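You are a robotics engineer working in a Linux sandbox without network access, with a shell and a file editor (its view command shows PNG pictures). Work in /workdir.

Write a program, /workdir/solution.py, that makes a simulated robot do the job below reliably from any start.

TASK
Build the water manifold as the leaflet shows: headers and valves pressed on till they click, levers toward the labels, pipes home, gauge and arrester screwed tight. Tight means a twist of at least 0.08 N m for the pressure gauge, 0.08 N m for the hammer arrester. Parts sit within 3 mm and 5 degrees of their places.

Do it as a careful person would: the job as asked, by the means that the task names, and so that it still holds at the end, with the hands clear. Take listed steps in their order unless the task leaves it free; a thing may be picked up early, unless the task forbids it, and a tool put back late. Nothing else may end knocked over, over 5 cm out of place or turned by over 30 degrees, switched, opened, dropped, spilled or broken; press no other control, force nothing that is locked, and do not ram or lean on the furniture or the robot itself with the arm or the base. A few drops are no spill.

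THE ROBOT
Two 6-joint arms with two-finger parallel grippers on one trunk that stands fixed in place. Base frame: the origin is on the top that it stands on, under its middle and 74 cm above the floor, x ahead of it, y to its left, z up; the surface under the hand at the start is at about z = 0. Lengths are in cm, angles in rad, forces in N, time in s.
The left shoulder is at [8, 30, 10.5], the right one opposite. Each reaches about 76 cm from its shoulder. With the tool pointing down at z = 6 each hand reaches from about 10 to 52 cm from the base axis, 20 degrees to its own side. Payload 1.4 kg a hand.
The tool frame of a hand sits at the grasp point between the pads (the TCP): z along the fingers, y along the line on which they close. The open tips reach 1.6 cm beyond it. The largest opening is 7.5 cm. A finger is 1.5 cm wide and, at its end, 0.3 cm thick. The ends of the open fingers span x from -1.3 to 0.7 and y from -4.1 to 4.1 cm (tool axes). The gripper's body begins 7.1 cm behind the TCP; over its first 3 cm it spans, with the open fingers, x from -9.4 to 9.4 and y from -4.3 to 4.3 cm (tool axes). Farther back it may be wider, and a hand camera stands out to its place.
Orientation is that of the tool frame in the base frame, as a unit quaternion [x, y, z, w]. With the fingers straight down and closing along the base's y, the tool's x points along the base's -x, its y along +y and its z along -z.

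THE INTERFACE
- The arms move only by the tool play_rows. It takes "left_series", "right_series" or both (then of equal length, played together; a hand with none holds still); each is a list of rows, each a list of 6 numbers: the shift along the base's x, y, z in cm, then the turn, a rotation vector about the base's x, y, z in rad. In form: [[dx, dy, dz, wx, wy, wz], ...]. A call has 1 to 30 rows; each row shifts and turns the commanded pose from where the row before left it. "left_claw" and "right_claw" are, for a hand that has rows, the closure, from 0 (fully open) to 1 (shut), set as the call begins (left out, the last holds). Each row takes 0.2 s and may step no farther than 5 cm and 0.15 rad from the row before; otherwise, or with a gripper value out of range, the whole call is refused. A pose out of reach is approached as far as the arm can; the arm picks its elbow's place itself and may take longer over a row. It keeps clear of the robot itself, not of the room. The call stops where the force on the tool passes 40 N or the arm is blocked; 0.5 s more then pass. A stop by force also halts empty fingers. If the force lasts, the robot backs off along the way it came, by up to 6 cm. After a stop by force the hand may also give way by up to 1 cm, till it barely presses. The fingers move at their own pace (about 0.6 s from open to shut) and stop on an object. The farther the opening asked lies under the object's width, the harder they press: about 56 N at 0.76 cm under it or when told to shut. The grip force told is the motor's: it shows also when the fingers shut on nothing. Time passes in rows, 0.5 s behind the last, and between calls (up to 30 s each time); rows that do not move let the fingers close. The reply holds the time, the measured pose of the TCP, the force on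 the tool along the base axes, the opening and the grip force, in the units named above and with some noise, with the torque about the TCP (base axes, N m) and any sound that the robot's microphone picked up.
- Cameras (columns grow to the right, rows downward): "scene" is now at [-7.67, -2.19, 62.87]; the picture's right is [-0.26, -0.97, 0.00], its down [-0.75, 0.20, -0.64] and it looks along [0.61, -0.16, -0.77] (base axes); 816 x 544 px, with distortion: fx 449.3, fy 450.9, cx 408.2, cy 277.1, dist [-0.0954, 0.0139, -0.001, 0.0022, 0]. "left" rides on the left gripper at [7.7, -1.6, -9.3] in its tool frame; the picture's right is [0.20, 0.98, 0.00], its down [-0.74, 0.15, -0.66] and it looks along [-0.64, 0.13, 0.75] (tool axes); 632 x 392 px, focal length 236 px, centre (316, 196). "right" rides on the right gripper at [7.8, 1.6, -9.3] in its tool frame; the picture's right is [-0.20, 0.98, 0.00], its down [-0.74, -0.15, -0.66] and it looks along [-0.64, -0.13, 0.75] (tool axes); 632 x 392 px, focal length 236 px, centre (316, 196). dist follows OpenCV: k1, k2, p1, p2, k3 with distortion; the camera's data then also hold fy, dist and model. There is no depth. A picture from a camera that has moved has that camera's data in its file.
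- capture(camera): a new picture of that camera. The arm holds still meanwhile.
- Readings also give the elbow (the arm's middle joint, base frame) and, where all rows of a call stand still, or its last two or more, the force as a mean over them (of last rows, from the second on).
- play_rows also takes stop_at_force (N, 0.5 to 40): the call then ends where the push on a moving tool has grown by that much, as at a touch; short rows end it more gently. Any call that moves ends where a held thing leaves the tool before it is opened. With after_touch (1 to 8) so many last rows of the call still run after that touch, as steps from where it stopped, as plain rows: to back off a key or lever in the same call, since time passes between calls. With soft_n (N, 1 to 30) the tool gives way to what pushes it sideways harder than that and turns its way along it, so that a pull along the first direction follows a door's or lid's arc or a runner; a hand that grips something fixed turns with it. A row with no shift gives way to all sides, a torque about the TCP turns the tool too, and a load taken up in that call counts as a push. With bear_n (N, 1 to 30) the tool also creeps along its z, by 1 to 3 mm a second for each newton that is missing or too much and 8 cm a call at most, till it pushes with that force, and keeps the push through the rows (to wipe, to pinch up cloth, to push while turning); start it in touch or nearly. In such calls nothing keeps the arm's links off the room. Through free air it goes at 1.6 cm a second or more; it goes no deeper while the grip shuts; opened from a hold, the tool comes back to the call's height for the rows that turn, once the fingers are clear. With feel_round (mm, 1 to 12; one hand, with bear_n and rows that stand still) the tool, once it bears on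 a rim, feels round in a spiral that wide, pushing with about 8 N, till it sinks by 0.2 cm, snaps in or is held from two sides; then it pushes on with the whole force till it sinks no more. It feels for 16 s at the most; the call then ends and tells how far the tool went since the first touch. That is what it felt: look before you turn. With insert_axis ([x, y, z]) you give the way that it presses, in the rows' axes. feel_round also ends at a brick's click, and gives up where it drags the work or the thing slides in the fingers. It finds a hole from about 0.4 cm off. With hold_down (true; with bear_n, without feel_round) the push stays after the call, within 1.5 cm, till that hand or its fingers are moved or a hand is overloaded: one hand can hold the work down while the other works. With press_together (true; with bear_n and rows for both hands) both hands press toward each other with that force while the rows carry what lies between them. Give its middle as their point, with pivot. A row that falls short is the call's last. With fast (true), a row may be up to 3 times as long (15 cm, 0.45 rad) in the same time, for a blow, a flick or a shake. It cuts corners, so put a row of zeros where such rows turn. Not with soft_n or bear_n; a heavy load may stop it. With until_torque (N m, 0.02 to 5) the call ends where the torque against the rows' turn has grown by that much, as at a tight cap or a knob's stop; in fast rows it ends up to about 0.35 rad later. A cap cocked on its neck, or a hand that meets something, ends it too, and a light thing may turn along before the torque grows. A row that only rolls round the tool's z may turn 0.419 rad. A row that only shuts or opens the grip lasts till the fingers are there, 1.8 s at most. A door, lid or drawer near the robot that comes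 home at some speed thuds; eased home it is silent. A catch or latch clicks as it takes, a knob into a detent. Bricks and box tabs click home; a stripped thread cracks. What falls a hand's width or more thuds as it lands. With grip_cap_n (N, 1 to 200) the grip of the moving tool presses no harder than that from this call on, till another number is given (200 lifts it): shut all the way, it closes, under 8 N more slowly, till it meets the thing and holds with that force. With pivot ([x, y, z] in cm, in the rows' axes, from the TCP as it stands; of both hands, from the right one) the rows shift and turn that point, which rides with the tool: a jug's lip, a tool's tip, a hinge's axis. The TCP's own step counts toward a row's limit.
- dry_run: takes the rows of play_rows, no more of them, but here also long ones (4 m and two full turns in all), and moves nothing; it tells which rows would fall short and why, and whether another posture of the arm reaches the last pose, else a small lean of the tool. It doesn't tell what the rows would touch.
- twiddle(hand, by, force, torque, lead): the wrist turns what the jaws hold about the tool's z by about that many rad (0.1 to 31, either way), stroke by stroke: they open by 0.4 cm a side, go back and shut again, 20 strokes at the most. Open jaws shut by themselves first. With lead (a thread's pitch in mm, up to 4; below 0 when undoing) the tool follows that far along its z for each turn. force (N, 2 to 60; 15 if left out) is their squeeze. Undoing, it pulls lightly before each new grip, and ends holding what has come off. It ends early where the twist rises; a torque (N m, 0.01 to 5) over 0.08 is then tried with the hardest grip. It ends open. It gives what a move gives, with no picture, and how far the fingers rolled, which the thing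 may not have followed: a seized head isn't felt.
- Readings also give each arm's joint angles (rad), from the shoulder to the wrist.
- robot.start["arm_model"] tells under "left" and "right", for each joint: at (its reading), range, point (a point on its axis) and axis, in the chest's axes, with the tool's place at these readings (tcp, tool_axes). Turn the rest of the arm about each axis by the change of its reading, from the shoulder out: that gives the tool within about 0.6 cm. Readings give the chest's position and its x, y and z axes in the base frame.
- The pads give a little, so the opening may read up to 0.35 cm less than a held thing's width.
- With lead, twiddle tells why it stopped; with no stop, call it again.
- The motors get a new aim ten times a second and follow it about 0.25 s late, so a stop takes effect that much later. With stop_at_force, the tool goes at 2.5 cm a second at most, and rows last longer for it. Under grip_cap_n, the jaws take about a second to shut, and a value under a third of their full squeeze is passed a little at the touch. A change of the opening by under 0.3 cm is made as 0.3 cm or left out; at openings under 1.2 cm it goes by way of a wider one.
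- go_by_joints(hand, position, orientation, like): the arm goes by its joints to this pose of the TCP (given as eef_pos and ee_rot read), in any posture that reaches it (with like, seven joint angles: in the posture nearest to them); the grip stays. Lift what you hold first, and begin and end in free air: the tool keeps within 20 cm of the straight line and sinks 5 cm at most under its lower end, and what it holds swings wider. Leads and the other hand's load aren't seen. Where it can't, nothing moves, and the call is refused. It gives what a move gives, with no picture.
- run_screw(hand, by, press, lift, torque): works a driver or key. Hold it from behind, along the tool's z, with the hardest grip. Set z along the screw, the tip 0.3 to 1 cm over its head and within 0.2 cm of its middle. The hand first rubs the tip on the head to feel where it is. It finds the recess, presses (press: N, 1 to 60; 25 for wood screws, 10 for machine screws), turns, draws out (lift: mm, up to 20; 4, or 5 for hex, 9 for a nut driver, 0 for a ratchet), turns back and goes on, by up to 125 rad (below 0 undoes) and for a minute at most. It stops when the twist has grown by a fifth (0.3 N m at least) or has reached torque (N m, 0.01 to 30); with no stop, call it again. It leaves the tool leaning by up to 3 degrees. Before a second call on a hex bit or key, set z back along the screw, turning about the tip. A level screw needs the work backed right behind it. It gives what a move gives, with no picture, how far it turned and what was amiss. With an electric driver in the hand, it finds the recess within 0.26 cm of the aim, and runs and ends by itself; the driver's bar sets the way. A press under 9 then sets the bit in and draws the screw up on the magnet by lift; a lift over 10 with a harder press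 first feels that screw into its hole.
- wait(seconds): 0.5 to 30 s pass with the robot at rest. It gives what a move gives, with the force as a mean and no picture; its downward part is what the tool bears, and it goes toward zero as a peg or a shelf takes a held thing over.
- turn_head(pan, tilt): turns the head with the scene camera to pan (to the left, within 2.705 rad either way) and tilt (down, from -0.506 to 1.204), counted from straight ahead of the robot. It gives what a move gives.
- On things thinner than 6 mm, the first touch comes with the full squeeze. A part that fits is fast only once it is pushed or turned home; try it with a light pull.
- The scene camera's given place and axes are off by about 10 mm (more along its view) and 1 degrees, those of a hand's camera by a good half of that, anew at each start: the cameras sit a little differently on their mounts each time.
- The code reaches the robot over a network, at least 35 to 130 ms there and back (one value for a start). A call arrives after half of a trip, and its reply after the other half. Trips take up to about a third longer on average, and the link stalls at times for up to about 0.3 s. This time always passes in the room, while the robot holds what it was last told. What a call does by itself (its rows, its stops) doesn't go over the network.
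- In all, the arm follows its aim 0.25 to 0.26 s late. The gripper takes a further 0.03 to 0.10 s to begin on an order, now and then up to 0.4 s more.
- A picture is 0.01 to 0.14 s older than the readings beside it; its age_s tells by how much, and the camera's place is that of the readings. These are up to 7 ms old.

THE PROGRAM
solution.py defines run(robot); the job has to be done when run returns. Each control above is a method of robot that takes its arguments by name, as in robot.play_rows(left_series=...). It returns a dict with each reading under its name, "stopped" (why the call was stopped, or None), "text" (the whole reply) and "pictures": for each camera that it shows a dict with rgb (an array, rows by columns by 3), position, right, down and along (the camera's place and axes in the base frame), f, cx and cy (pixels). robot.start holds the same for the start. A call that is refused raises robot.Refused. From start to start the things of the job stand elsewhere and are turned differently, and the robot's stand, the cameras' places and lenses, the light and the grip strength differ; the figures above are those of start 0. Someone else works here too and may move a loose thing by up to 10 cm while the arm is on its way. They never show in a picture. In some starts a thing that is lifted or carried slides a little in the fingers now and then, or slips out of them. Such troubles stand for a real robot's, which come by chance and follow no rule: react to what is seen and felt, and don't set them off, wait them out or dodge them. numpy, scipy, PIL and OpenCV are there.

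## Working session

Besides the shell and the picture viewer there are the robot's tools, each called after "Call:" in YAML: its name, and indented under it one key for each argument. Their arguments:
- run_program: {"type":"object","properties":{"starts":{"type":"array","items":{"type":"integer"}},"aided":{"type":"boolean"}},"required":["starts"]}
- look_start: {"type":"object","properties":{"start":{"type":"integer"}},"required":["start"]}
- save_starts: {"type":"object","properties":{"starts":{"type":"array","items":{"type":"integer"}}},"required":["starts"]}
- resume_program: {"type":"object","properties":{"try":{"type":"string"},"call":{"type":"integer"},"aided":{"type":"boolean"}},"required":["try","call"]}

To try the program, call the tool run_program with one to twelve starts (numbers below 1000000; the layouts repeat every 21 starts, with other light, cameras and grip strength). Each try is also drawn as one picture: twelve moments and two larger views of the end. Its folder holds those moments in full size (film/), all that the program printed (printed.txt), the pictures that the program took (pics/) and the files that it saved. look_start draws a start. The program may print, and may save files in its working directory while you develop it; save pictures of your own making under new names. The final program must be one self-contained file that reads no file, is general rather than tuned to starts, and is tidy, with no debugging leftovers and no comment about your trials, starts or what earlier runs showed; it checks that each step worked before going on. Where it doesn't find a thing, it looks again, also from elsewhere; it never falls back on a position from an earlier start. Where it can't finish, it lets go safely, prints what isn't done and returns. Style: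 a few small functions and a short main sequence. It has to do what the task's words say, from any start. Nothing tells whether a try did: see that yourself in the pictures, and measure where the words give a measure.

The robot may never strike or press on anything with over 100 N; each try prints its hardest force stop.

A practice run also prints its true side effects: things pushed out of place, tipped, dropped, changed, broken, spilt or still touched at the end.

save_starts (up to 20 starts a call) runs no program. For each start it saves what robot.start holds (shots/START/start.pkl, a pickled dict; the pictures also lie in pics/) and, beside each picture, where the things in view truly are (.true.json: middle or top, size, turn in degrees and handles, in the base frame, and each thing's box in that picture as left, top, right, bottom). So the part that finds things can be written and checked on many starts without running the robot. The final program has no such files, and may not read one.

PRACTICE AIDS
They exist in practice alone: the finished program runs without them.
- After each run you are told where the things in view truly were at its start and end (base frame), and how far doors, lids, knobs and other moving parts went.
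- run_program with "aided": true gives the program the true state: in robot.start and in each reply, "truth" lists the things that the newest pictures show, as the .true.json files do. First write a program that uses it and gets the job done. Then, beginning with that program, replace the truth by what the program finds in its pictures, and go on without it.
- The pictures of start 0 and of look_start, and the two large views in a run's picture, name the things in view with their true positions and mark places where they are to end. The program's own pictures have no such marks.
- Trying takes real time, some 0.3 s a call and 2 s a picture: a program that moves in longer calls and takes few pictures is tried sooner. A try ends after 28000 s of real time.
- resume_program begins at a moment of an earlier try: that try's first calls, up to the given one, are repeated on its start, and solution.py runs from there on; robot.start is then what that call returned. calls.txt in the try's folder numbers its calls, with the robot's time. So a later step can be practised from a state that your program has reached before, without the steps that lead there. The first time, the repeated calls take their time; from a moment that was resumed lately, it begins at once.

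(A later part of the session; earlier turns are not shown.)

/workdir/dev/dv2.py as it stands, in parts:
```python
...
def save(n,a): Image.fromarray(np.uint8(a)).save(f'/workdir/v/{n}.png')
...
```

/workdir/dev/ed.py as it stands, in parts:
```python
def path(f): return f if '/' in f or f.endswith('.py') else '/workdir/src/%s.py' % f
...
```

Call:
run_program:
  starts: [88,89,90,91,92,93,94,95,96,97,98,99]

```text
start 88: the program ran to its end; ended at 3000 s after 1421 calls; force stops 0; side effects: none; picture: runs/032_start88/film.png
truly, at the start (base frame, cm): blue plastic pipe middle [40.8, -35.0, 5.4], turned -90.0 degrees; blue plastic pipe middle [40.8, -41.0, 5.4], turned -90.0 degrees; blue plastic pipe middle [40.8, -47.0, 5.4], turned -90.0 degrees; white plastic pipe middle [47.8, -35.0, 5.4], turned -90.0 degrees; red plastic pipe middle [47.8, -41.0, 5.4], turned -90.0 degrees; red plastic pipe middle [47.8, -47.0, 5.4], turned -90.0 degrees; cold water header middle [34.6, 13.5, 3.7], turned 4.0 degrees; pressure gauge middle [30.3, 28.5, 3.2], turned -90.0 degrees; blue lever valve middle [31.0, -50.3, 2.0], turned 67.0 degrees; blue lever valve middle [20.2, -57.1, 1.5], turned -33.0 degrees; blue lever valve middle [18.5, -19.6, 1.9], turned -145.0 degrees; blue lever valve middle [31.3, -34.0, 4.3], turned -90.0 degrees; hot water header middle [36.1, 20.5, 3.7], turned 0.0 degrees; hammer arrester middle [51.1, 24.2, 2.1], turned -103.0 degrees; red lever valve middle [53.6, -51.7, 2.0], turned 73.0 degrees; red lever valve middle [38.1, -53.6, 1.8], turned -93.0 degrees
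truly, at the end (base frame, cm): blue plastic pipe middle [32.7, -12.2, 14.3], turned 5.0 degrees; blue plastic pipe middle [32.8, -6.7, 14.3], turned -113.0 degrees; blue plastic pipe middle [32.8, -1.2, 14.3], turned -38.0 degrees; white plastic pipe middle [32.7, -17.7, 14.3], turned -97.0 degrees; red plastic pipe middle [42.8, -1.2, 14.3], turned 2.0 degrees; red plastic pipe middle [42.8, -6.7, 14.3], turned -41.0 degrees; cold water header middle [32.8, -9.5, 4.6], turned -90.0 degrees; pressure gauge middle [32.8, -24.0, 7.4], turned 11.0 degrees; blue lever valve middle [32.3, -17.7, 8.6], turned -89.0 degrees; blue lever valve middle [32.3, -6.7, 8.6], turned -89.0 degrees; blue lever valve middle [32.2, -1.2, 8.6], turned -89.0 degrees; blue lever valve middle [32.3, -12.2, 8.6], turned -89.0 degrees; hot water header middle [42.8, -4.0, 4.6], turned -90.0 degrees; hammer arrester middle [42.8, -13.0, 9.8], turned -172.0 degrees; red lever valve middle [42.3, -6.7, 8.6], turned -89.0 degrees; red lever valve middle [42.3, -1.2, 8.6], turned -89.0 degrees
The manifold is built.

start 89: the program ran to its end; ended at 2898 s after 1405 calls; force stops 0; side effects: none; picture: runs/032_start89/film.png
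truly, at the start (base frame, cm): blue plastic pipe middle [40.8, -35.0, 5.4], turned -90.0 degrees; blue plastic pipe middle [40.8, -41.0, 5.4], turned -90.0 degrees; blue plastic pipe middle [40.8, -47.0, 5.4], turned -90.0 degrees; white plastic pipe middle [47.8, -35.0, 5.4], turned -90.0 degrees; red plastic pipe middle [47.8, -41.0, 5.4], turned -90.0 degrees; red plastic pipe middle [47.8, -47.0, 5.4], turned -90.0 degrees; cold water header middle [36.1, 13.5, 3.7], turned 0.0 degrees; pressure gauge middle [31.0, 30.5, 3.2], turned -45.0 degrees; blue lever valve middle [20.3, -18.0, 2.0], turned 171.0 degrees; blue lever valve middle [22.3, -36.0, 2.0], turned 0.0 degrees; blue lever valve middle [30.7, -56.0, 1.1], turned -95.0 degrees; blue lever valve middle [31.3, -34.0, 4.3], turned -90.0 degrees; hot water header middle [31.6, 21.6, 2.5], turned -173.0 degrees; hammer arrester middle [44.2, 28.7, 2.1], turned 90.0 degrees; red lever valve middle [43.6, -55.1, 1.3], turned -82.0 degrees; red lever valve middle [35.9, -37.2, 2.0], turned -178.0 degrees
truly, at the end (base frame, cm): blue plastic pipe middle [32.8, -12.2, 14.3], turned -154.0 degrees; blue plastic pipe middle [32.8, -6.7, 14.3], turned 36.0 degrees; blue plastic pipe middle [32.7, -1.2, 14.3], turned -37.0 degrees; white plastic pipe middle [32.8, -17.7, 14.3], turned -157.0 degrees; red plastic pipe middle [42.8, -1.2, 14.3], turned -115.0 degrees; red plastic pipe middle [42.7, -6.7, 14.3], turned -124.0 degrees; cold water header middle [32.8, -9.5, 4.6], turned -90.0 degrees; pressure gauge middle [32.8, -24.0, 7.4], turned 152.0 degrees; blue lever valve middle [32.3, -1.2, 8.6], turned -91.0 degrees; blue lever valve middle [32.3, -17.7, 8.6], turned -89.0 degrees; blue lever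 valve middle [32.3, -12.2, 8.6], turned -89.0 degrees; blue lever valve middle [32.3, -6.7, 8.6], turned -90.0 degrees; hot water header middle [42.8, -4.0, 4.6], turned -90.0 degrees; hammer arrester middle [42.8, -13.0, 9.8], turned -36.0 degrees; red lever valve middle [42.3, -1.2, 8.6], turned -90.0 degrees; red lever valve middle [42.3, -6.7, 8.6], turned -90.0 degrees
Trying again: there is no room for the right hand
Trying again: the red lever valve isn't where it was
The manifold is built.

start 90: the program ran to its end; ended at 3063 s after 1528 calls; force stops 0; side effects: none; picture: runs/032_start90/film.png
truly, at the start (base frame, cm): blue plastic pipe middle [40.8, -35.0, 5.4], turned -90.0 degrees; blue plastic pipe middle [40.8, -41.0, 5.4], turned -90.0 degrees; blue plastic pipe middle [40.8, -47.0, 5.4], turned -90.0 degrees; white plastic pipe middle [47.8, -35.0, 5.4], turned -90.0 degrees; red plastic pipe middle [47.8, -41.0, 5.4], turned -90.0 degrees; red plastic pipe middle [47.8, -47.0, 5.4], turned -90.0 degrees; cold water header middle [36.1, 13.5, 3.7], turned 0.0 degrees; pressure gauge middle [27.2, 29.1, 3.2], turned -175.0 degrees; blue lever valve middle [18.4, -24.9, 1.7], turned -175.0 degrees; blue lever valve middle [16.4, -16.9, 1.1], turned 8.0 degrees; blue lever valve middle [25.8, -55.9, 1.1], turned 71.0 degrees; blue lever valve middle [36.2, -32.8, 2.0], turned 165.0 degrees; hot water header middle [36.1, 20.5, 3.7], turned 0.0 degrees; hammer arrester middle [52.1, 26.9, 2.1], turned -88.0 degrees; red lever valve middle [33.9, -40.6, 2.0], turned 137.0 degrees; red lever valve middle [52.0, -34.9, 2.1], turned -172.0 degrees
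truly, at the end (base frame, cm): blue plastic pipe middle [32.7, -12.2, 14.3], turned -84.0 degrees; blue plastic pipe middle [32.8, -6.7, 14.3], turned -3.0 degrees; blue plastic pipe middle [32.7, -1.2, 14.3], turned -88.0 degrees; white plastic pipe middle [32.7, -17.7, 14.3], turned 34.0 degrees; red plastic pipe middle [42.7, -1.2, 14.3], turned 5.0 degrees; red plastic pipe middle [42.7, -6.7, 14.3], turned -93.0 degrees; cold water header middle [32.8, -9.5, 4.6], turned -90.0 degrees; pressure gauge middle [32.8, -24.0, 7.4], turned 71.0 degrees; blue lever valve middle [32.2, -1.2, 8.6], turned -91.0 degrees; blue lever valve middle [32.2, -12.2, 8.6], turned -88.0 degrees; blue lever valve middle [32.3, -6.7, 8.6], turned -88.0 degrees; blue lever valve middle [32.3, -17.7, 8.6], turned -88.0 degrees; hot water header middle [42.8, -4.0, 4.6], turned -90.0 degrees; hammer arrester middle [42.8, -13.0, 9.8], turned -142.0 degrees; red lever valve middle [42.3, -6.7, 8.6], turned -88.0 degrees; red lever valve middle [42.2, -1.2, 8.6], turned -91.0 degrees
Trying again: something is in the fingers' way
Trying again: something is in the fingers' way
Trying again: the white plastic pipe can't be made out in the fingers
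The manifold is built.

start 91: the program ran to its end; ended at 2818 s after 1366 calls; force stops 1, the hardest at 40 N; side effects: none; picture: runs/032_start91/film.png
truly, at the start (base frame, cm): blue plastic pipe middle [40.8, -35.0, 5.4], turned -90.0 degrees; blue plastic pipe middle [40.8, -41.0, 5.4], turned -90.0 degrees; blue plastic pipe middle [40.8, -47.0, 5.4], turned -90.0 degrees; white plastic pipe middle [47.8, -35.0, 5.4], turned -90.0 degrees; red plastic pipe middle [47.8, -41.0, 5.4], turned -90.0 degrees; red plastic pipe middle [47.8, -47.0, 5.4], turned -90.0 degrees; cold water header middle [36.1, 13.5, 3.7], turned 0.0 degrees; pressure gauge middle [22.6, 29.4, 3.2], turned 130.0 degrees; blue lever valve middle [21.6, -25.4, 2.0], turned -160.0 degrees; blue lever valve middle [22.3, -36.6, 2.0], turned -149.0 degrees; blue lever valve middle [17.8, -49.7, 1.3], turned 176.0 degrees; blue lever valve middle [50.4, -20.3, 2.0], turned 106.0 degrees; hot water header middle [33.7, 19.9, 2.5], turned 174.0 degrees; hammer arrester middle [46.6, 26.9, 2.1], turned 167.0 degrees; red lever valve middle [38.7, -52.2, 2.0], turned 41.0 degrees; red lever valve middle [51.4, -55.7, 1.3], turned -109.0 degrees
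truly, at the end (base frame, cm): blue plastic pipe middle [32.6, -12.3, 14.3], turned -91.0 degrees; blue plastic pipe middle [32.7, -1.2, 14.3], turned -60.0 degrees; blue plastic pipe middle [32.6, -6.7, 14.3], turned -121.0 degrees; white plastic pipe middle [32.7, -17.8, 14.3], turned -84.0 degrees; red plastic pipe middle [42.7, -1.3, 14.3], turned 31.0 degrees; red plastic pipe middle [42.7, -6.8, 14.3], turned -50.0 degrees; cold water header middle [32.7, -9.5, 4.6], turned -90.0 degrees; pressure gauge middle [32.8, -24.0, 7.4], turned 5.0 degrees; blue lever valve middle [32.2, -12.2, 8.6], turned -90.0 degrees; blue lever valve middle [32.2, -17.7, 8.6], turned -90.0 degrees; blue lever valve middle [32.2, -1.2, 8.6], turned -90.0 degrees; blue lever valve middle [32.2, -6.7, 8.6], turned -90.0 degrees; hot water header middle [42.7, -4.0, 4.6], turned -90.0 degrees; hammer arrester middle [42.7, -13.0, 9.8], turned 143.0 degrees; red lever valve middle [42.2, -1.2, 8.6], turned -90.0 degrees; red lever valve middle [42.2, -6.7, 8.6], turned -90.0 degrees
Trying again: the blue lever valve isn't where it was
The manifold is built.

start 92: the program ran to its end; ended at 2800 s after 1398 calls; force stops 0; side effects: none; picture: runs/032_start92/film.png
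truly, at the start (base frame, cm): blue plastic pipe middle [40.8, -35.0, 5.4], turned -90.0 degrees; blue plastic pipe middle [40.8, -41.0, 5.4], turned -90.0 degrees; blue plastic pipe middle [40.8, -47.0, 5.4], turned -90.0 degrees; white plastic pipe middle [47.8, -35.0, 5.4], turned -90.0 degrees; red plastic pipe middle [47.8, -41.0, 5.4], turned -90.0 degrees; red plastic pipe middle [47.8, -47.0, 5.4], turned -90.0 degrees; cold water header middle [36.1, 13.5, 3.7], turned 0.0 degrees; pressure gauge middle [23.6, 21.3, 3.2], turned -46.0 degrees; blue lever valve middle [26.3, -36.1, 2.0], turned -6.0 degrees; blue lever valve middle [24.3, -55.7, 1.5], turned -98.0 degrees; blue lever valve middle [21.9, -45.6, 2.0], turned -117.0 degrees; blue lever valve middle [36.8, -34.3, 2.0], turned -6.0 degrees; hot water header middle [49.6, 23.4, 2.4], turned -174.0 degrees; hammer arrester middle [41.4, 31.8, 2.2], turned -119.0 degrees; red lever valve middle [36.4, -50.4, 2.0], turned -153.0 degrees; red lever valve middle [35.2, -40.0, 2.1], turned 54.0 degrees
truly, at the end (base frame, cm): blue plastic pipe middle [32.7, -6.7, 14.3], turned -101.0 degrees; blue plastic pipe middle [32.8, -1.2, 14.3], turned -23.0 degrees; blue plastic pipe middle [32.7, -12.2, 14.3], turned -7.0 degrees; white plastic pipe middle [32.7, -17.7, 14.3], turned -155.0 degrees; red plastic pipe middle [42.8, -1.2, 14.3], turned -11.0 degrees; red plastic pipe middle [42.7, -6.7, 14.3], turned -129.0 degrees; cold water header middle [32.8, -9.5, 4.6], turned -90.0 degrees; pressure gauge middle [32.7, -24.0, 7.4], turned -110.0 degrees; blue lever valve middle [32.2, -6.7, 8.6], turned -90.0 degrees; blue lever valve middle [32.2, -12.2, 8.6], turned -90.0 degrees; blue lever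 valve middle [32.2, -17.7, 8.6], turned -90.0 degrees; blue lever valve middle [32.2, -1.2, 8.6], turned -90.0 degrees; hot water header middle [42.8, -4.0, 4.6], turned -90.0 degrees; hammer arrester middle [42.8, -13.0, 9.8], turned 176.0 degrees; red lever valve middle [42.2, -6.7, 8.6], turned -90.0 degrees; red lever valve middle [42.2, -1.2, 8.6], turned -90.0 degrees
Trying again: the right arm would get too near to the robot
Trying again: the right arm would get too near to the robot
Trying again: stopped in row 5 (right hand): the held thing left the tool; the commanded pose is now the measured one
Trying again: stopped in row 6 (right hand): the held thing left the tool; the commanded pose is now the measured one
Trying again: the blue lever valve isn't where it was
The manifold is built.

start 93: the program ran to its end; ended at 3620 s after 1842 calls; force stops 0; side effects: none; picture: runs/032_start93/film.png
truly, at the start (base frame, cm): blue plastic pipe middle [40.8, -35.0, 5.4], turned -90.0 degrees; blue plastic pipe middle [40.8, -41.0, 5.4], turned -90.0 degrees; blue plastic pipe middle [40.8, -47.0, 5.4], turned -90.0 degrees; white plastic pipe middle [47.8, -35.0, 5.4], turned -90.0 degrees; red plastic pipe middle [47.8, -41.0, 5.4], turned -90.0 degrees; red plastic pipe middle [47.8, -47.0, 5.4], turned -90.0 degrees; cold water header middle [36.1, 13.5, 3.7], turned 0.0 degrees; pressure gauge middle [21.9, 30.0, 3.2], turned -15.0 degrees; blue lever valve middle [17.5, -14.9, 1.7], turned -127.0 degrees; blue lever valve middle [23.3, -20.0, 2.1], turned 131.0 degrees; blue lever valve middle [17.8, -24.9, 1.3], turned 174.0 degrees; blue lever valve middle [35.9, -34.2, 2.0], turned -53.0 degrees; hot water header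 middle [38.6, 27.3, 2.5], turned -87.0 degrees; hammer arrester middle [45.9, 28.1, 2.2], turned -39.0 degrees; red lever valve middle [53.3, -51.3, 1.9], turned 40.0 degrees; red lever valve middle [37.9, -52.8, 2.0], turned 89.0 degrees
truly, at the end (base frame, cm): blue plastic pipe middle [32.8, -1.2, 14.3], turned -26.0 degrees; blue plastic pipe middle [32.8, -6.7, 14.3], turned -48.0 degrees; blue plastic pipe middle [32.8, -12.2, 14.3], turned -128.0 degrees; white plastic pipe middle [32.8, -17.7, 14.3], turned -152.0 degrees; red plastic pipe middle [42.7, -6.7, 14.3], turned 13.0 degrees; red plastic pipe middle [42.8, -1.2, 14.3], turned 27.0 degrees; cold water header middle [32.8, -9.5, 4.6], turned -90.0 degrees; pressure gauge middle [32.8, -24.0, 7.4], turned -104.0 degrees; blue lever valve middle [32.3, -12.2, 8.6], turned -88.0 degrees; blue lever valve middle [32.3, -6.7, 8.6], turned -88.0 degrees; blue lever valve middle [32.3, -17.7, 8.6], turned -88.0 degrees; blue lever valve middle [32.3, -1.2, 8.6], turned -89.0 degrees; hot water header middle [42.8, -4.0, 4.6], turned -90.0 degrees; hammer arrester middle [42.8, -13.0, 9.8], turned -19.0 degrees; red lever valve middle [42.3, -6.7, 8.6], turned -88.0 degrees; red lever valve middle [42.3, -1.2, 8.6], turned -89.0 degrees
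Trying again: the red lever valve isn't where it was
Trying again: the red lever valve isn't where it was
Trying again: the red lever valve isn't where it was
Trying again: the red lever valve isn't where it was
Trying again: the blue lever valve isn't where it was
Trying again: stopped in row 9 (left hand): the arm was blocked; the commanded pose is now the measured one
Trying again: the right hand doesn't get to its place
Trying again: the right hand doesn't get to its place
The manifold is built.

start 94: the program ran to its end; ended at 2801 s after 1330 calls; force stops 0; side effects: none; picture: runs/032_start94/film.png
truly, at the start (base frame, cm): blue plastic pipe middle [40.8, -35.0, 5.4], turned -90.0 degrees; blue plastic pipe middle [40.8, -41.0, 5.4], turned -90.0 degrees; blue plastic pipe middle [40.8, -47.0, 5.4], turned -90.0 degrees; white plastic pipe middle [47.8, -35.0, 5.4], turned -90.0 degrees; red plastic pipe middle [47.8, -41.0, 5.4], turned -90.0 degrees; red plastic pipe middle [47.8, -47.0, 5.4], turned -90.0 degrees; cold water header middle [36.1, 13.5, 3.7], turned 0.0 degrees; pressure gauge middle [23.2, 28.4, 3.2], turned -8.0 degrees; blue lever valve middle [15.0, -33.8, 1.1], turned -166.0 degrees; blue lever valve middle [25.1, -55.0, 1.8], turned -148.0 degrees; blue lever valve middle [18.0, -50.6, 1.3], turned -180.0 degrees; blue lever valve middle [31.3, -34.0, 4.3], turned -90.0 degrees; hot water header middle [48.0, 31.8, 2.4], turned -110.0 degrees; hammer arrester middle [39.9, 27.3, 2.2], turned -6.0 degrees; red lever valve middle [34.2, -54.3, 1.7], turned -83.0 degrees; red lever valve middle [52.5, -50.5, 2.0], turned -7.0 degrees
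truly, at the end (base frame, cm): blue plastic pipe middle [32.6, -12.2, 14.3], turned 3.0 degrees; blue plastic pipe middle [32.7, -1.2, 14.3], turned 24.0 degrees; blue plastic pipe middle [32.7, -6.7, 14.3], turned -152.0 degrees; white plastic pipe middle [32.7, -17.7, 14.3], turned -93.0 degrees; red plastic pipe middle [42.7, -1.2, 14.3], turned 1.0 degrees; red plastic pipe middle [42.7, -6.7, 14.3], turned -78.0 degrees; cold water header middle [32.7, -9.5, 4.6], turned -90.0 degrees; pressure gauge middle [32.7, -24.0, 7.4], turned -67.0 degrees; blue lever valve middle [32.2, -1.2, 8.6], turned -90.0 degrees; blue lever valve middle [32.2, -17.7, 8.6], turned -90.0 degrees; blue lever valve middle [32.2, -6.7, 8.6], turned -91.0 degrees; blue lever valve middle [32.2, -12.2, 8.6], turned -90.0 degrees; hot water header middle [42.7, -4.0, 4.6], turned -90.0 degrees; hammer arrester middle [42.7, -13.0, 9.8], turned -161.0 degrees; red lever valve middle [42.2, -6.7, 8.6], turned -89.0 degrees; red lever valve middle [42.2, -1.2, 8.6], turned -91.0 degrees
Trying again: the right arm would get too near to the robot
Trying again: the blue lever valve isn't where it was
The manifold is built.

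start 95: the program ran to its end; ended at 3130 s after 1475 calls; force stops 0; side effects: none; picture: runs/032_start95/film.png
truly, at the start (base frame, cm): blue plastic pipe middle [40.8, -35.0, 5.4], turned -90.0 degrees; blue plastic pipe middle [40.8, -41.0, 5.4], turned -90.0 degrees; blue plastic pipe middle [40.8, -47.0, 5.4], turned -90.0 degrees; white plastic pipe middle [47.8, -35.0, 5.4], turned -90.0 degrees; red plastic pipe middle [47.8, -41.0, 5.4], turned -90.0 degrees; red plastic pipe middle [47.8, -47.0, 5.4], turned -90.0 degrees; cold water header middle [36.1, 13.5, 3.7], turned 0.0 degrees; pressure gauge middle [21.5, 32.0, 3.2], turned 156.0 degrees; blue lever valve middle [28.0, -42.6, 2.0], turned -62.0 degrees; blue lever valve middle [17.5, -19.2, 1.7], turned 133.0 degrees; blue lever valve middle [27.8, -47.5, 2.0], turned 121.0 degrees; blue lever valve middle [50.5, -22.5, 2.0], turned 73.0 degrees; hot water header middle [36.1, 20.5, 3.7], turned 0.0 degrees; hammer arrester middle [50.8, 28.3, 2.1], turned -103.0 degrees; red lever valve middle [53.8, -43.8, 1.7], turned -7.0 degrees; red lever valve middle [41.7, -56.9, 1.5], turned -134.0 degrees
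truly, at the end (base frame, cm): blue plastic pipe middle [32.8, -12.1, 14.3], turned -114.0 degrees; blue plastic pipe middle [32.8, -1.2, 14.3], turned -41.0 degrees; blue plastic pipe middle [32.8, -6.7, 14.3], turned -90.0 degrees; white plastic pipe middle [32.9, -17.7, 14.3], turned -159.0 degrees; red plastic pipe middle [42.8, -1.2, 14.3], turned -17.0 degrees; red plastic pipe middle [42.8, -6.6, 14.3], turned -83.0 degrees; cold water header middle [32.8, -9.5, 4.6], turned -90.0 degrees; pressure gauge middle [32.8, -24.0, 7.4], turned -103.0 degrees; blue lever valve middle [32.3, -17.7, 8.6], turned -90.0 degrees; blue lever valve middle [32.3, -1.1, 8.6], turned -92.0 degrees; blue lever valve middle [32.3, -12.2, 8.6], turned -90.0 degrees; blue lever valve middle [32.3, -6.7, 8.6], turned -90.0 degrees; hot water header middle [42.8, -4.0, 4.6], turned -90.0 degrees; hammer arrester middle [42.8, -13.0, 9.8], turned 178.0 degrees; red lever valve middle [42.3, -6.7, 8.6], turned -90.0 degrees; red lever valve middle [42.3, -1.2, 8.6], turned -90.0 degrees
Trying again: stopped in row 6 (left hand): the held thing left the tool; the commanded pose is now the measured one
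Trying again: there is no room for the right hand
Trying again: there is no room for the right hand
The manifold is built.

start 96: the program ran to its end; ended at 3238 s after 1542 calls; force stops 0; side effects: none; picture: runs/032_start96/film.png
truly, at the start (base frame, cm): blue plastic pipe middle [40.8, -35.0, 5.4], turned -90.0 degrees; blue plastic pipe middle [40.8, -41.0, 5.4], turned -90.0 degrees; blue plastic pipe middle [40.8, -47.0, 5.4], turned -90.0 degrees; white plastic pipe middle [47.8, -35.0, 5.4], turned -90.0 degrees; red plastic pipe middle [47.8, -41.0, 5.4], turned -90.0 degrees; red plastic pipe middle [47.8, -47.0, 5.4], turned -90.0 degrees; cold water header middle [36.1, 13.5, 3.7], turned 0.0 degrees; pressure gauge middle [27.1, 24.0, 3.2], turned 155.0 degrees; blue lever valve middle [20.1, -14.1, 2.0], turned -98.0 degrees; blue lever valve middle [23.7, -56.2, 1.6], turned -166.0 degrees; blue lever valve middle [21.5, -32.8, 2.0], turned -85.0 degrees; blue lever valve middle [34.0, -32.5, 2.0], turned 16.0 degrees; hot water header middle [38.1, 32.6, 2.4], turned 94.0 degrees; hammer arrester middle [44.3, 32.2, 2.1], turned 9.0 degrees; red lever valve middle [52.1, -37.8, 2.0], turned 160.0 degrees; red lever valve middle [35.0, -55.4, 1.5], turned -102.0 degrees
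truly, at the end (base frame, cm): blue plastic pipe middle [32.7, -12.1, 14.3], turned 12.0 degrees; blue plastic pipe middle [32.7, -6.6, 14.3], turned 10.0 degrees; blue plastic pipe middle [32.8, -1.1, 14.3], turned -55.0 degrees; white plastic pipe middle [32.7, -17.6, 14.3], turned 160.0 degrees; red plastic pipe middle [42.8, -1.1, 14.3], turned 10.0 degrees; red plastic pipe middle [42.7, -6.6, 14.3], turned -1.0 degrees; cold water header middle [32.7, -9.4, 4.6], turned -90.0 degrees; pressure gauge middle [32.7, -23.9, 7.4], turned 51.0 degrees; blue lever valve middle [32.2, -1.1, 8.6], turned -91.0 degrees; blue lever valve middle [32.2, -17.6, 8.6], turned -90.0 degrees; blue lever valve middle [32.2, -6.6, 8.6], turned -90.0 degrees; blue lever valve middle [32.2, -12.1, 8.6], turned -90.0 degrees; hot water header middle [42.8, -3.9, 4.6], turned -90.0 degrees; hammer arrester middle [42.7, -12.9, 9.8], turned -45.0 degrees; red lever valve middle [42.2, -6.6, 8.6], turned -90.0 degrees; red lever valve middle [42.2, -1.1, 8.6], turned -91.0 degrees
Trying again: the red lever valve isn't where it was
Trying again: the red lever valve isn't where it was
Trying again: the red lever valve isn't where it was
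Trying again: the red lever valve isn't where it was
Trying again: there is no room for the right hand
The manifold is built.

start 97: the program ran to its end; ended at 2956 s after 1396 calls; force stops 0; side effects: none; picture: runs/032_start97/film.png
truly, at the start (base frame, cm): blue plastic pipe middle [40.8, -35.0, 5.4], turned -90.0 degrees; blue plastic pipe middle [40.8, -41.0, 5.4], turned -90.0 degrees; blue plastic pipe middle [40.8, -47.0, 5.4], turned -90.0 degrees; white plastic pipe middle [47.8, -35.0, 5.4], turned -90.0 degrees; red plastic pipe middle [47.8, -41.0, 5.4], turned -90.0 degrees; red plastic pipe middle [47.8, -47.0, 5.4], turned -90.0 degrees; cold water header middle [39.5, 33.3, 3.7], turned 7.0 degrees; pressure gauge middle [19.7, 1.8, 3.2], turned -135.0 degrees; blue lever valve middle [22.9, -28.7, 2.0], turned -38.0 degrees; blue lever valve middle [18.9, -56.4, 1.1], turned -120.0 degrees; blue lever valve middle [14.4, -32.9, 1.1], turned -160.0 degrees; blue lever valve middle [34.2, -34.0, 2.0], turned -176.0 degrees; hot water header middle [32.0, 22.9, 2.5], turned -18.0 degrees; hammer arrester middle [49.6, 22.7, 2.2], turned 154.0 degrees; red lever valve middle [37.8, -55.2, 1.7], turned -29.0 degrees; red lever valve middle [34.8, -50.4, 2.0], turned -61.0 degrees
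truly, at the end (base frame, cm): blue plastic pipe middle [32.8, -12.2, 14.3], turned -174.0 degrees; blue plastic pipe middle [32.7, -1.2, 14.3], turned 59.0 degrees; blue plastic pipe middle [32.7, -6.7, 14.3], turned -6.0 degrees; white plastic pipe middle [32.7, -17.7, 14.3], turned -90.0 degrees; red plastic pipe middle [42.8, -1.2, 14.3], turned 3.0 degrees; red plastic pipe middle [42.8, -6.7, 14.3], turned -60.0 degrees; cold water header middle [32.8, -9.5, 4.6], turned -90.0 degrees; pressure gauge middle [32.7, -24.0, 7.4], turned -137.0 degrees; blue lever valve middle [32.2, -1.2, 8.6], turned -90.0 degrees; blue lever valve middle [32.2, -12.2, 8.6], turned -88.0 degrees; blue lever valve middle [32.2, -17.7, 8.6], turned -89.0 degrees; blue lever valve middle [32.2, -6.7, 8.6], turned -88.0 degrees; hot water header middle [42.8, -4.0, 4.6], turned -90.0 degrees; hammer arrester middle [42.7, -13.0, 9.8], turned -147.0 degrees; red lever valve middle [42.2, -6.7, 8.6], turned -90.0 degrees; red lever valve middle [42.2, -1.2, 8.6], turned -88.0 degrees
Trying again: the red lever valve isn't where it was
Trying again: the fingers missed the blue lever valve
Trying again: the blue lever valve isn't where it was
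The manifold is built.

start 98: the program ran to its end; ended at 2958 s after 1449 calls; force stops 0; side effects: none; picture: runs/032_start98/film.png
truly, at the start (base frame, cm): blue plastic pipe middle [40.8, -35.0, 5.4], turned -90.0 degrees; blue plastic pipe middle [40.8, -41.0, 5.4], turned -90.0 degrees; blue plastic pipe middle [40.8, -47.0, 5.4], turned -90.0 degrees; white plastic pipe middle [47.8, -35.0, 5.4], turned -90.0 degrees; red plastic pipe middle [47.8, -41.0, 5.4], turned -90.0 degrees; red plastic pipe middle [47.8, -47.0, 5.4], turned -90.0 degrees; cold water header middle [36.1, 13.5, 3.7], turned 0.0 degrees; pressure gauge middle [21.5, 30.9, 3.2], turned -73.0 degrees; blue lever valve middle [16.6, -51.2, 1.6], turned 107.0 degrees; blue lever valve middle [16.7, -13.5, 1.6], turned 100.0 degrees; blue lever valve middle [23.0, -52.6, 2.0], turned -24.0 degrees; blue lever valve middle [50.4, -25.1, 2.0], turned 75.0 degrees; hot water header middle [31.7, 29.3, 2.4], turned -64.0 degrees; hammer arrester middle [44.8, 26.0, 2.1], turned 109.0 degrees; red lever valve middle [47.1, -52.2, 2.0], turned -72.0 degrees; red lever valve middle [31.4, -51.2, 2.0], turned 105.0 degrees
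truly, at the end (base frame, cm): blue plastic pipe middle [32.7, -12.2, 14.3], turned -140.0 degrees; blue plastic pipe middle [32.7, -1.2, 14.3], turned 26.0 degrees; blue plastic pipe middle [32.7, -6.7, 14.3], turned -159.0 degrees; white plastic pipe middle [32.7, -17.7, 14.3], turned -80.0 degrees; red plastic pipe middle [42.7, -1.2, 14.3], turned -2.0 degrees; red plastic pipe middle [42.7, -6.8, 14.3], turned -56.0 degrees; cold water header middle [32.8, -9.5, 4.6], turned -90.0 degrees; pressure gauge middle [32.7, -24.0, 7.4], turned -102.0 degrees; blue lever valve middle [32.2, -1.2, 8.6], turned -90.0 degrees; blue lever valve middle [32.2, -12.2, 8.6], turned -89.0 degrees; blue lever valve middle [32.2, -17.7, 8.6], turned -89.0 degrees; blue lever valve middle [32.2, -6.7, 8.6], turned -89.0 degrees; hot water header middle [42.8, -4.0, 4.6], turned -90.0 degrees; hammer arrester middle [42.8, -13.0, 9.8], turned 171.0 degrees; red lever valve middle [42.2, -1.2, 8.6], turned -89.0 degrees; red lever valve middle [42.2, -6.7, 8.6], turned -89.0 degrees
Trying again: stopped in row 3 (left hand): the arm was blocked; the commanded pose is now the measured one
Trying again: stopped in row 5 (right hand): the held thing left the tool; the commanded pose is now the measured one
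Trying again: stopped in row 5 (left hand): the held thing left the tool; the commanded pose is now the measured one
The manifold is built.

start 99: the program ran to its end; ended at 2807 s after 1387 calls; force stops 0; side effects: none; picture: runs/032_start99/film.png
truly, at the start (base frame, cm): blue plastic pipe middle [40.8, -35.0, 5.4], turned -90.0 degrees; blue plastic pipe middle [40.8, -41.0, 5.4], turned -90.0 degrees; blue plastic pipe middle [40.8, -47.0, 5.4], turned -90.0 degrees; white plastic pipe middle [47.8, -35.0, 5.4], turned -90.0 degrees; red plastic pipe middle [47.8, -41.0, 5.4], turned -90.0 degrees; red plastic pipe middle [47.8, -47.0, 5.4], turned -90.0 degrees; cold water header middle [36.1, 13.5, 3.7], turned 0.0 degrees; pressure gauge middle [26.3, 30.8, 3.2], turned 8.0 degrees; blue lever valve middle [23.9, -56.8, 1.3], turned -54.0 degrees; blue lever valve middle [18.8, -21.6, 2.0], turned 111.0 degrees; blue lever valve middle [22.3, -27.9, 2.0], turned 104.0 degrees; blue lever valve middle [31.3, -34.0, 4.3], turned -90.0 degrees; hot water header middle [39.8, 22.1, 2.5], turned 4.0 degrees; hammer arrester middle [33.9, 28.8, 2.1], turned -129.0 degrees; red lever valve middle [34.6, -41.9, 2.0], turned 131.0 degrees; red lever valve middle [37.3, -53.3, 2.0], turned 145.0 degrees
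truly, at the end (base frame, cm): blue plastic pipe middle [32.8, -12.3, 14.3], turned -177.0 degrees; blue plastic pipe middle [32.8, -1.2, 14.3], turned -71.0 degrees; blue plastic pipe middle [32.8, -6.7, 14.3], turned -98.0 degrees; white plastic pipe middle [32.8, -17.8, 14.3], turned -153.0 degrees; red plastic pipe middle [42.8, -1.2, 14.3], turned -1.0 degrees; red plastic pipe middle [42.8, -6.7, 14.3], turned -145.0 degrees; cold water header middle [32.8, -9.5, 4.6], turned -90.0 degrees; pressure gauge middle [32.8, -24.0, 7.4], turned -64.0 degrees; blue lever valve middle [32.3, -12.2, 8.6], turned -89.0 degrees; blue lever valve middle [32.3, -6.7, 8.6], turned -90.0 degrees; blue lever valve middle [32.3, -1.2, 8.6], turned -91.0 degrees; blue lever valve middle [32.3, -17.7, 8.6], turned -90.0 degrees; hot water header middle [42.8, -4.0, 4.6], turned -90.0 degrees; hammer arrester middle [42.8, -13.0, 9.8], turned -144.0 degrees; red lever valve middle [42.3, -6.7, 8.6], turned -90.0 degrees; red lever valve middle [42.3, -1.2, 8.6], turned -89.0 degrees
Trying again: the pressure gauge isn't where it was
Trying again: the blue plastic pipe isn't where it was
The manifold is built.
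```

```bash
cd /workdir; cmp solution.py dev/clean7.py && echo "solution.py == clean7"; ls -l solution.py; ls runs/032_start91; ls runs/032_start91/film; head -c 1500 runs/032_start91/calls.txt; echo; wc runs/032_start*/calls.txt
```

```text
solution.py == clean7
-rw-r--r-- 1 agent agent 100566 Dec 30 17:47 solution.py
calls.txt
film
film.png
pics
printed.txt
solution.py
00_0s.png
01_236s.png
02_684s.png
03_1308s.png
04_1626s.png
05_1907s.png
06_2134s.png
07_2263s.png
08_2381s.png
09_2575s.png
10_2674s.png
11_2818s.png
1 0.8 s go_by_joints
2 1.6 s go_by_joints
3 1.7 s capture
4 2.2 s capture
5 6.1 s capture
6 6.5 s dry_run
7 9.3 s play_rows
8 9.3 s capture
9 9.7 s dry_run
10 14.3 s play_rows
11 14.4 s capture
12 14.5 s capture
13 18.0 s dry_run
14 22.9 s play_rows
15 23.0 s capture
16 23.4 s dry_run
17 29.4 s play_rows
18 29.5 s capture
19 29.9 s dry_run
20 33.3 s play_rows
21 33.4 s capture
22 33.8 s dry_run
23 39.4 s play_rows
24 39.5 s capture
25 39.9 s dry_run
26 43.7 s play_rows
27 43.8 s capture
28 44.3 s dry_run
29 51.1 s play_rows
30 51.1 s capture
31 51.7 s dry_run
32 56.1 s play_rows
33 56.1 s capture
34 56.7 s dry_run
35 62.7 s play_rows
36 63.0 s dry_run
37 69.4 s play_rows
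38 69.5 s capture
39 70.2 s dry_run
40 76.8 s play_rows
41 77.8 s play_rows
42 77.9 s capture
43 78.6 s dry_run
44 78.8 s dry_run
45 84.0 s play_rows
46 84.1 s capture
47 84.6 s dry_run
48 84.9 s dry_run
49 91.5 s play_rows
50 95.7 s play_rows
51 95.8 s capture
52 96.3 s dry_run
53 102.9 s play_rows
54 105.1 s play_rows
55 105.2 s capture
56 105.8 s dry_run
57 111.2 s play_rows
58 111.3 s capture
59 111.7 s dry_run
60 115.1 s play_rows
61 115.2 s capture
62 116.0 s dry_run
63 118.5 s play_rows
64 118.6 s capture
65 122.7 s dry_run
66 129.3 s play_rows
67 129.4 s capture
68 132.9 s dry_run
69 136.3 s play_rows
70 136.3 s capture
71 139.3 s dry_run
72 142.8 s play_rows
73 142.9 s capture
74 146.9 s capture
75 147.3 s dry_run
76 151.7 s play_rows
77 151.9 s dry_run
78 154.9 s play_rows
79 155.0 s capture
80 158.
  1421   5684  31366 runs/032_start88/calls.txt
  1405   5620  30982 runs/032_start89/calls.txt
  1528   6112  33889 runs/032_start90/calls.txt
  1366   5464  30127 runs/032_start91/calls.txt
  1398   5592  30826 runs/032_start92/calls.txt
  1842   7368  41064 runs/032_start93/calls.txt
  1330   5320  29282 runs/032_start94/calls.txt
  1475   5900  32634 runs/032_start95/calls.txt
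  1542   6168  34152 runs/032_start96/calls.txt
  1396   5584  30806 runs/032_start97/calls.txt
  1449   5796  32024 runs/032_start98/calls.txt
  1387   5548  30577 runs/032_start99/calls.txt
 17539  70156 387729 total
```

View /workdir/runs/032_start91/film.png

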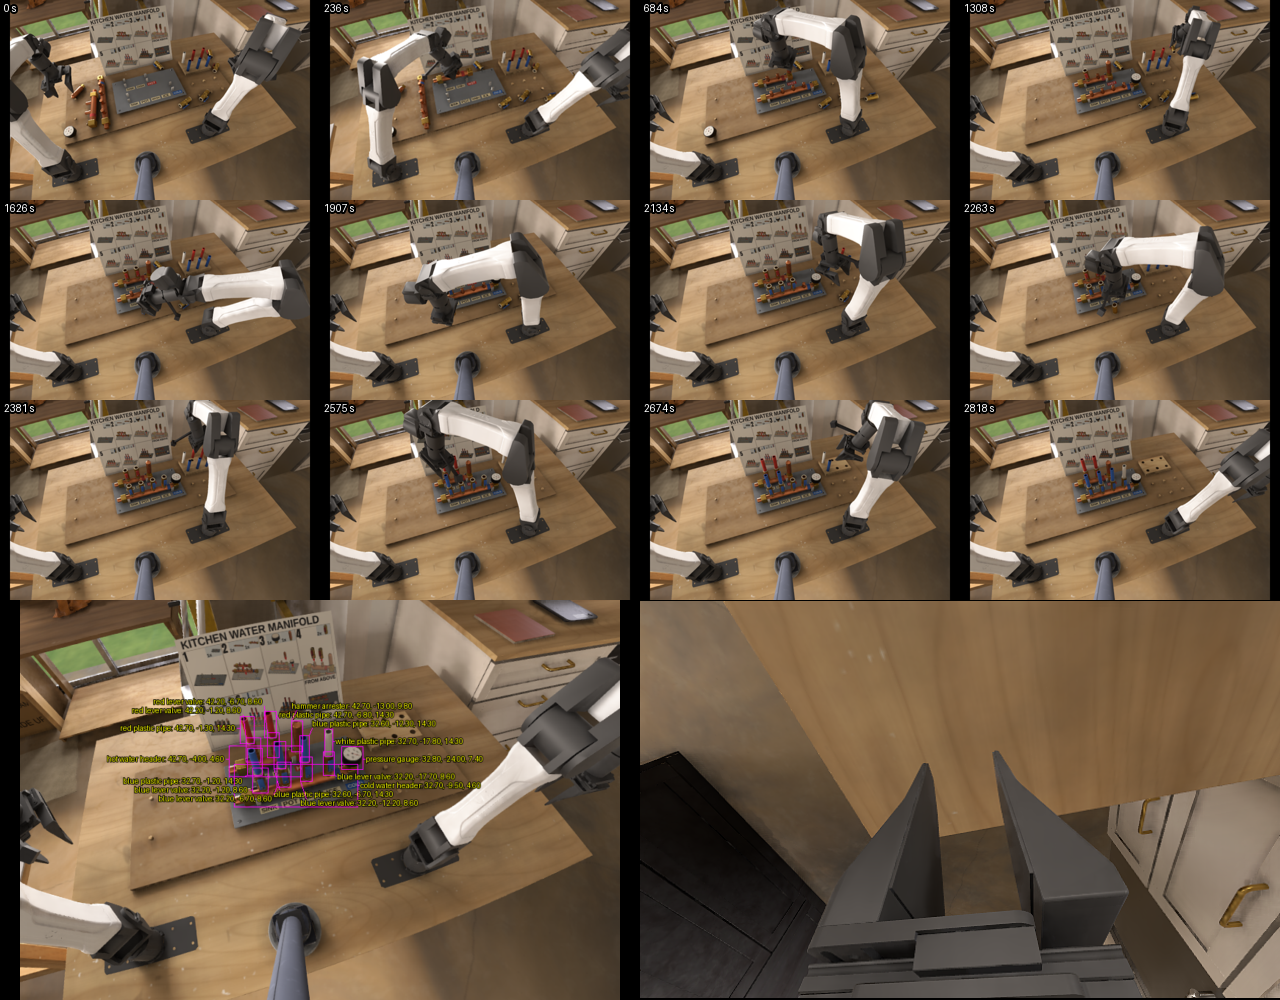

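```bash
cd /workdir; for s in $(seq 88 99); do cmp -s solution.py runs/032_start$s/solution.py && same=same || same=DIFFERENT; echo "== $s ($same)"; awk 'NF>4' runs/032_start$s/calls.txt | head; awk 'NR>2 && $4=="go_by_joints"{printf "relax@%s(%ss) ",$1,$2} END{print ""}' runs/032_start$s/calls.txt; grep -c "held thing left" runs/032_start$s/printed.txt; done; ls runs/032_start91/pics | head -6; ls runs/032_start91/pics | wc -l
python - <<'EOF'
from PIL import Image, ImageDraw
import glob
tiles=[]
for s in range(88,100):
    f=sorted(glob.glob('/workdir/runs/032_start%d/pics/*scene.png'%s))[-1]
    g=sorted(glob.glob('/workdir/runs/032_start%d/film/*.png'%s))[-1]
    im=Image.open(g).convert('RGB'); w,h=im.size
    im=im.crop((int(.12*w),int(.05*h),int(.80*w),int(.68*h))).resize((480,296),Image.LANCZOS)
    ImageDraw.Draw(im).text((4,4),str(s),fill=(255,255,0)); tiles.append(im)
W=Image.new('RGB',(480*3,296*4))
for i,t in enumerate(tiles): W.paste(t,(480*(i%3),296*(i//3)))
W.save('/tmp/ends032.png')
EOF
```

```text
== 88 (same)

0
== 89 (same)

0
== 90 (same)

0
== 91 (same)
relax@600(1270.7s) relax@893(1961.3s) 
0
== 92 (same)
relax@811(1712.0s) relax@834(1757.8s) 
2
== 93 (same)
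relax@1469(3005.1s) relax@1586(3187.8s) 
0
== 94 (same)

0
== 95 (same)
relax@53(103.4s) relax@166(317.8s) 
1
== 96 (same)

0
== 97 (same)

0
== 98 (same)
relax@237(436.7s) relax@273(498.3s) relax@850(1802.7s) relax@1030(2203.4s) 
2
== 99 (same)
relax@1101(2340.6s) 
0
000_left.json
000_left.png
000_right.json
000_right.png
000_scene.json
000_scene.png
580
```

View /tmp/ends032.png

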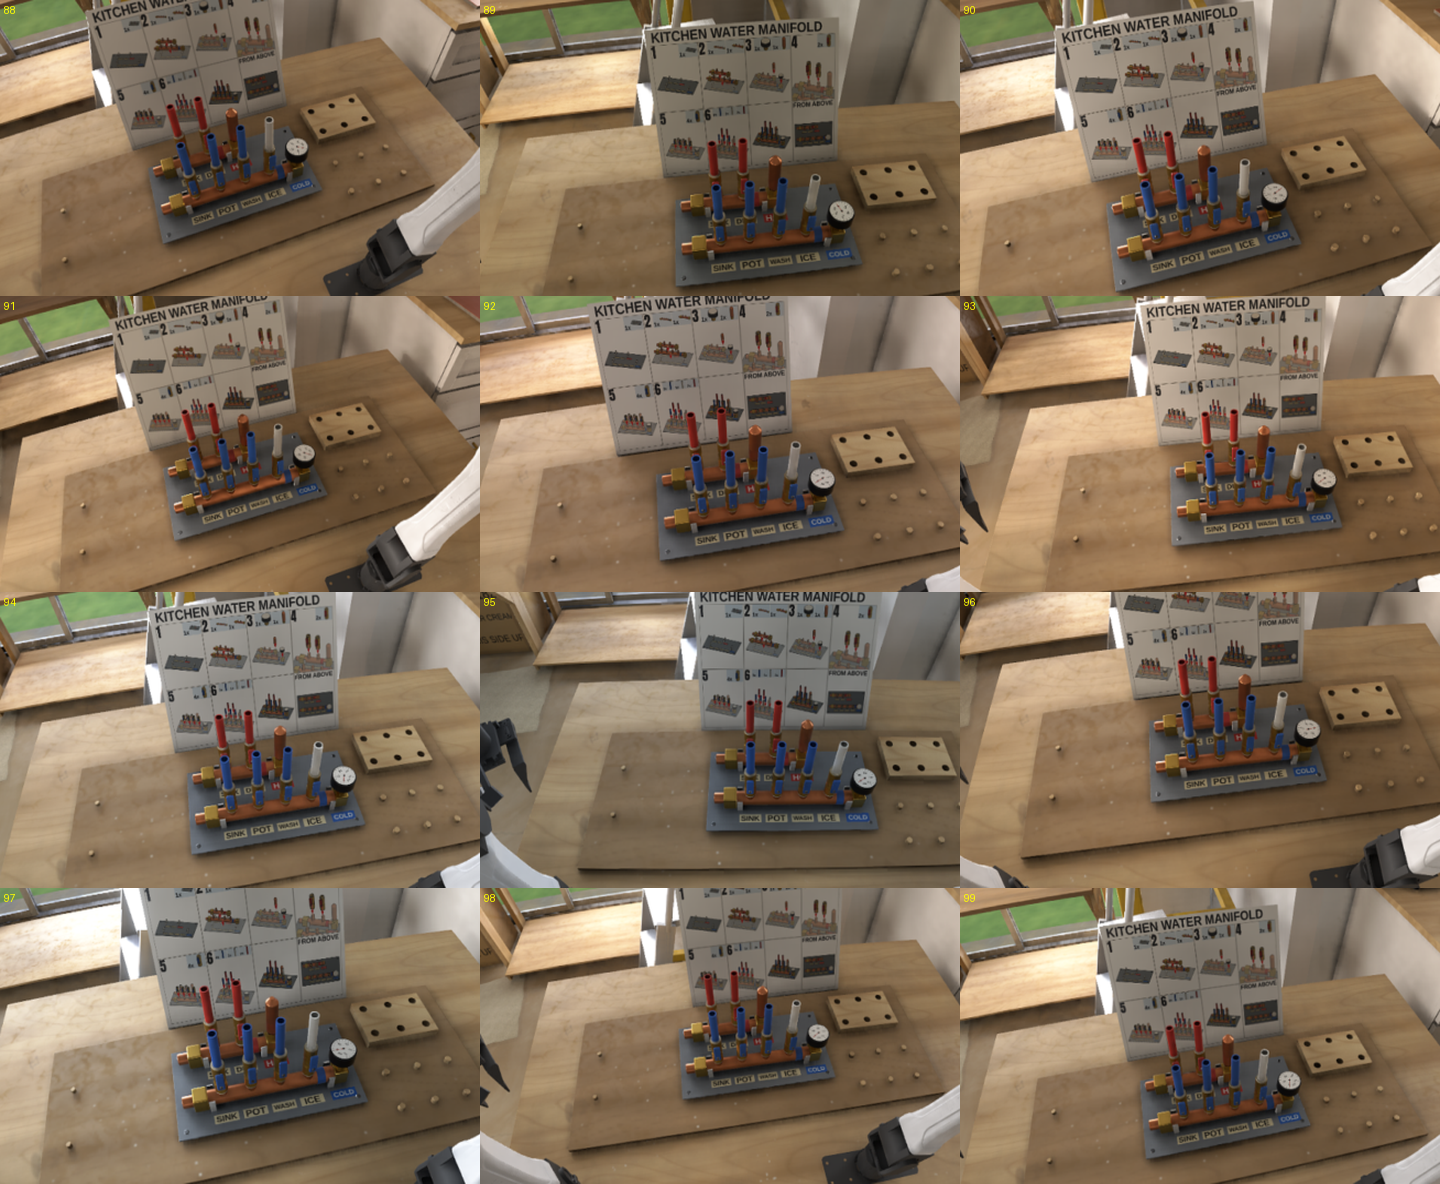

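```bash
cd /workdir; show(){ echo "== $1 around call $2"; sed -n "$(( $2-7 )),$(( $2+7 ))p" runs/032_start$1/calls.txt | tr '\n' ';'; echo; }; show 91 600; show 91 893; show 93 1469; show 93 1586; show 98 237; show 98 273; show 95 53; show 99 1101; ls runs/032_start91/pics | sed -n '200,212p'; cat runs/032_start91/pics/$(ls runs/032_start91/pics | grep json | sed -n 100p)
```

```text
== 91 around call 600
593 1253.5 s dry_run;594 1253.7 s dry_run;595 1260.1 s play_rows;596 1261.1 s play_rows;597 1261.5 s dry_run;598 1268.1 s play_rows;599 1269.9 s play_rows;600 1270.7 s go_by_joints;601 1270.8 s dry_run;602 1272.0 s play_rows;603 1272.1 s capture;604 1274.3 s capture;605 1283.8 s play_rows;606 1284.0 s dry_run;607 1284.3 s dry_run;
== 91 around call 893
886 1952.2 s play_rows;887 1953.8 s play_rows;888 1953.8 s capture;889 1956.1 s play_rows;890 1957.7 s play_rows;891 1959.3 s play_rows;892 1960.5 s play_rows;893 1961.3 s go_by_joints;894 1962.1 s play_rows;895 1962.9 s play_rows;896 1963.9 s play_rows;897 1965.7 s play_rows;898 1965.8 s capture;899 1966.4 s capture;900 1967.6 s play_rows;
== 93 around call 1469
1462 2995.7 s play_rows;1463 2997.1 s play_rows;1464 2997.2 s capture;1465 2999.7 s play_rows;1466 3001.1 s play_rows;1467 3001.1 s capture;1468 3004.3 s play_rows;1469 3005.1 s go_by_joints;1470 3005.8 s play_rows;1471 3007.8 s play_rows;1472 3007.8 s capture;1473 3008.8 s play_rows;1474 3008.9 s capture;1475 3012.1 s dry_run;1476 3012.4 s dry_run;
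== 93 around call 1586
1579 3172.6 s capture;1580 3175.6 s play_rows;1581 3175.8 s dry_run;1582 3176.0 s dry_run;1583 3176.2 s dry_run;1584 3184.5 s play_rows;1585 3187.0 s play_rows;1586 3187.8 s go_by_joints;1587 3187.8 s dry_run;1588 3189.2 s play_rows;1589 3189.2 s capture;1590 3189.4 s dry_run;1591 3191.8 s play_rows;1592 3194.1 s play_rows;1593 3196.4 s play_rows;
== 98 around call 237
230 426.7 s play_rows;231 428.3 s play_rows;232 429.9 s play_rows;233 431.5 s play_rows;234 433.1 s play_rows;235 434.7 s play_rows;236 435.9 s play_rows;237 436.7 s go_by_joints;238 437.5 s play_rows;239 439.3 s play_rows;240 439.4 s capture;241 440.4 s play_rows;242 440.4 s capture;243 443.9 s dry_run;244 444.1 s dry_run;
== 98 around call 273
266 485.5 s dry_run;267 487.9 s play_rows;268 490.3 s play_rows;269 491.9 s play_rows;270 494.4 s play_rows;271 495.9 s play_rows;272 497.5 s play_rows;273 498.3 s go_by_joints;274 498.4 s capture;275 499.4 s play_rows;276 500.2 s play_rows;277 501.4 s play_rows;278 503.2 s play_rows;279 503.4 s dry_run;280 507.7 s play_rows;
== 95 around call 53
46 85.1 s dry_run;47 85.5 s dry_run;48 85.9 s dry_run;49 92.5 s play_rows;50 94.5 s play_rows;51 101.2 s play_rows;52 102.5 s play_rows;53 103.4 s go_by_joints;54 103.6 s dry_run;55 104.8 s play_rows;56 105.0 s capture;57 105.5 s dry_run;58 110.2 s play_rows;59 110.3 s capture;60 111.0 s dry_run;
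== 99 around call 1101
1094 2329.7 s play_rows;1095 2331.5 s play_rows;1096 2331.6 s capture;1097 2332.1 s capture;1098 2333.8 s play_rows;1099 2334.0 s dry_run;1100 2339.8 s play_rows;1101 2340.6 s go_by_joints;1102 2340.7 s dry_run;1103 2341.9 s play_rows;1104 2341.9 s capture;1105 2342.1 s capture;1106 2345.6 s play_rows;1107 2345.8 s dry_run;1108 2346.1 s dry_run;
1281_scene.png
1283_right.json
1283_right.png
1290_right.json
1290_right.png
1293_right.json
1293_right.png
1295_right.json
1295_right.png
1297_right.json
1297_right.png
129_scene.json
129_scene.png
{"position": [-8.76, -2.45, 61.76], "right": [-0.321, -0.9471, 0.0], "down": [-0.8066, 0.2734, -0.5241], "along": [0.4964, -0.1682, -0.8516], "f": 373.4, "cx": 408.2, "cy": 277.1, "fy": 374.8, "dist": [-0.0954, 0.0139, -0.001, 0.0022, 0], "model": "radial", "age_s": 0.05}
```

```bash
cd /workdir; python - <<'EOF'
from PIL import Image, ImageDraw
import glob,os
def near(s,call,before,after):
    fs=sorted((int(os.path.basename(f).split('_')[0]),f) for f in glob.glob('runs/032_start%d/pics/*.png'%s))
    return [f for f in fs if f[0]<call][-before:]+[f for f in fs if f[0]>=call][:after]
rows=[(91,893),(93,1469),(98,237),(98,273)]
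W=Image.new('RGB',(1600,4*255))
for r,(s,c) in enumerate(rows):
    for k,(n,f) in enumerate(near(s,c,2,2)):
        im=Image.open(f).convert('RGB').resize((400,255),Image.LANCZOS)
        ImageDraw.Draw(im).text((4,4),'%d %s (stop at %d)'%(s,os.path.basename(f),c-1),fill=(255,255,0)); W.paste(im,(400*k,255*r))
W.save('/tmp/stops032.png')
EOF
```

```text
(no output)
```

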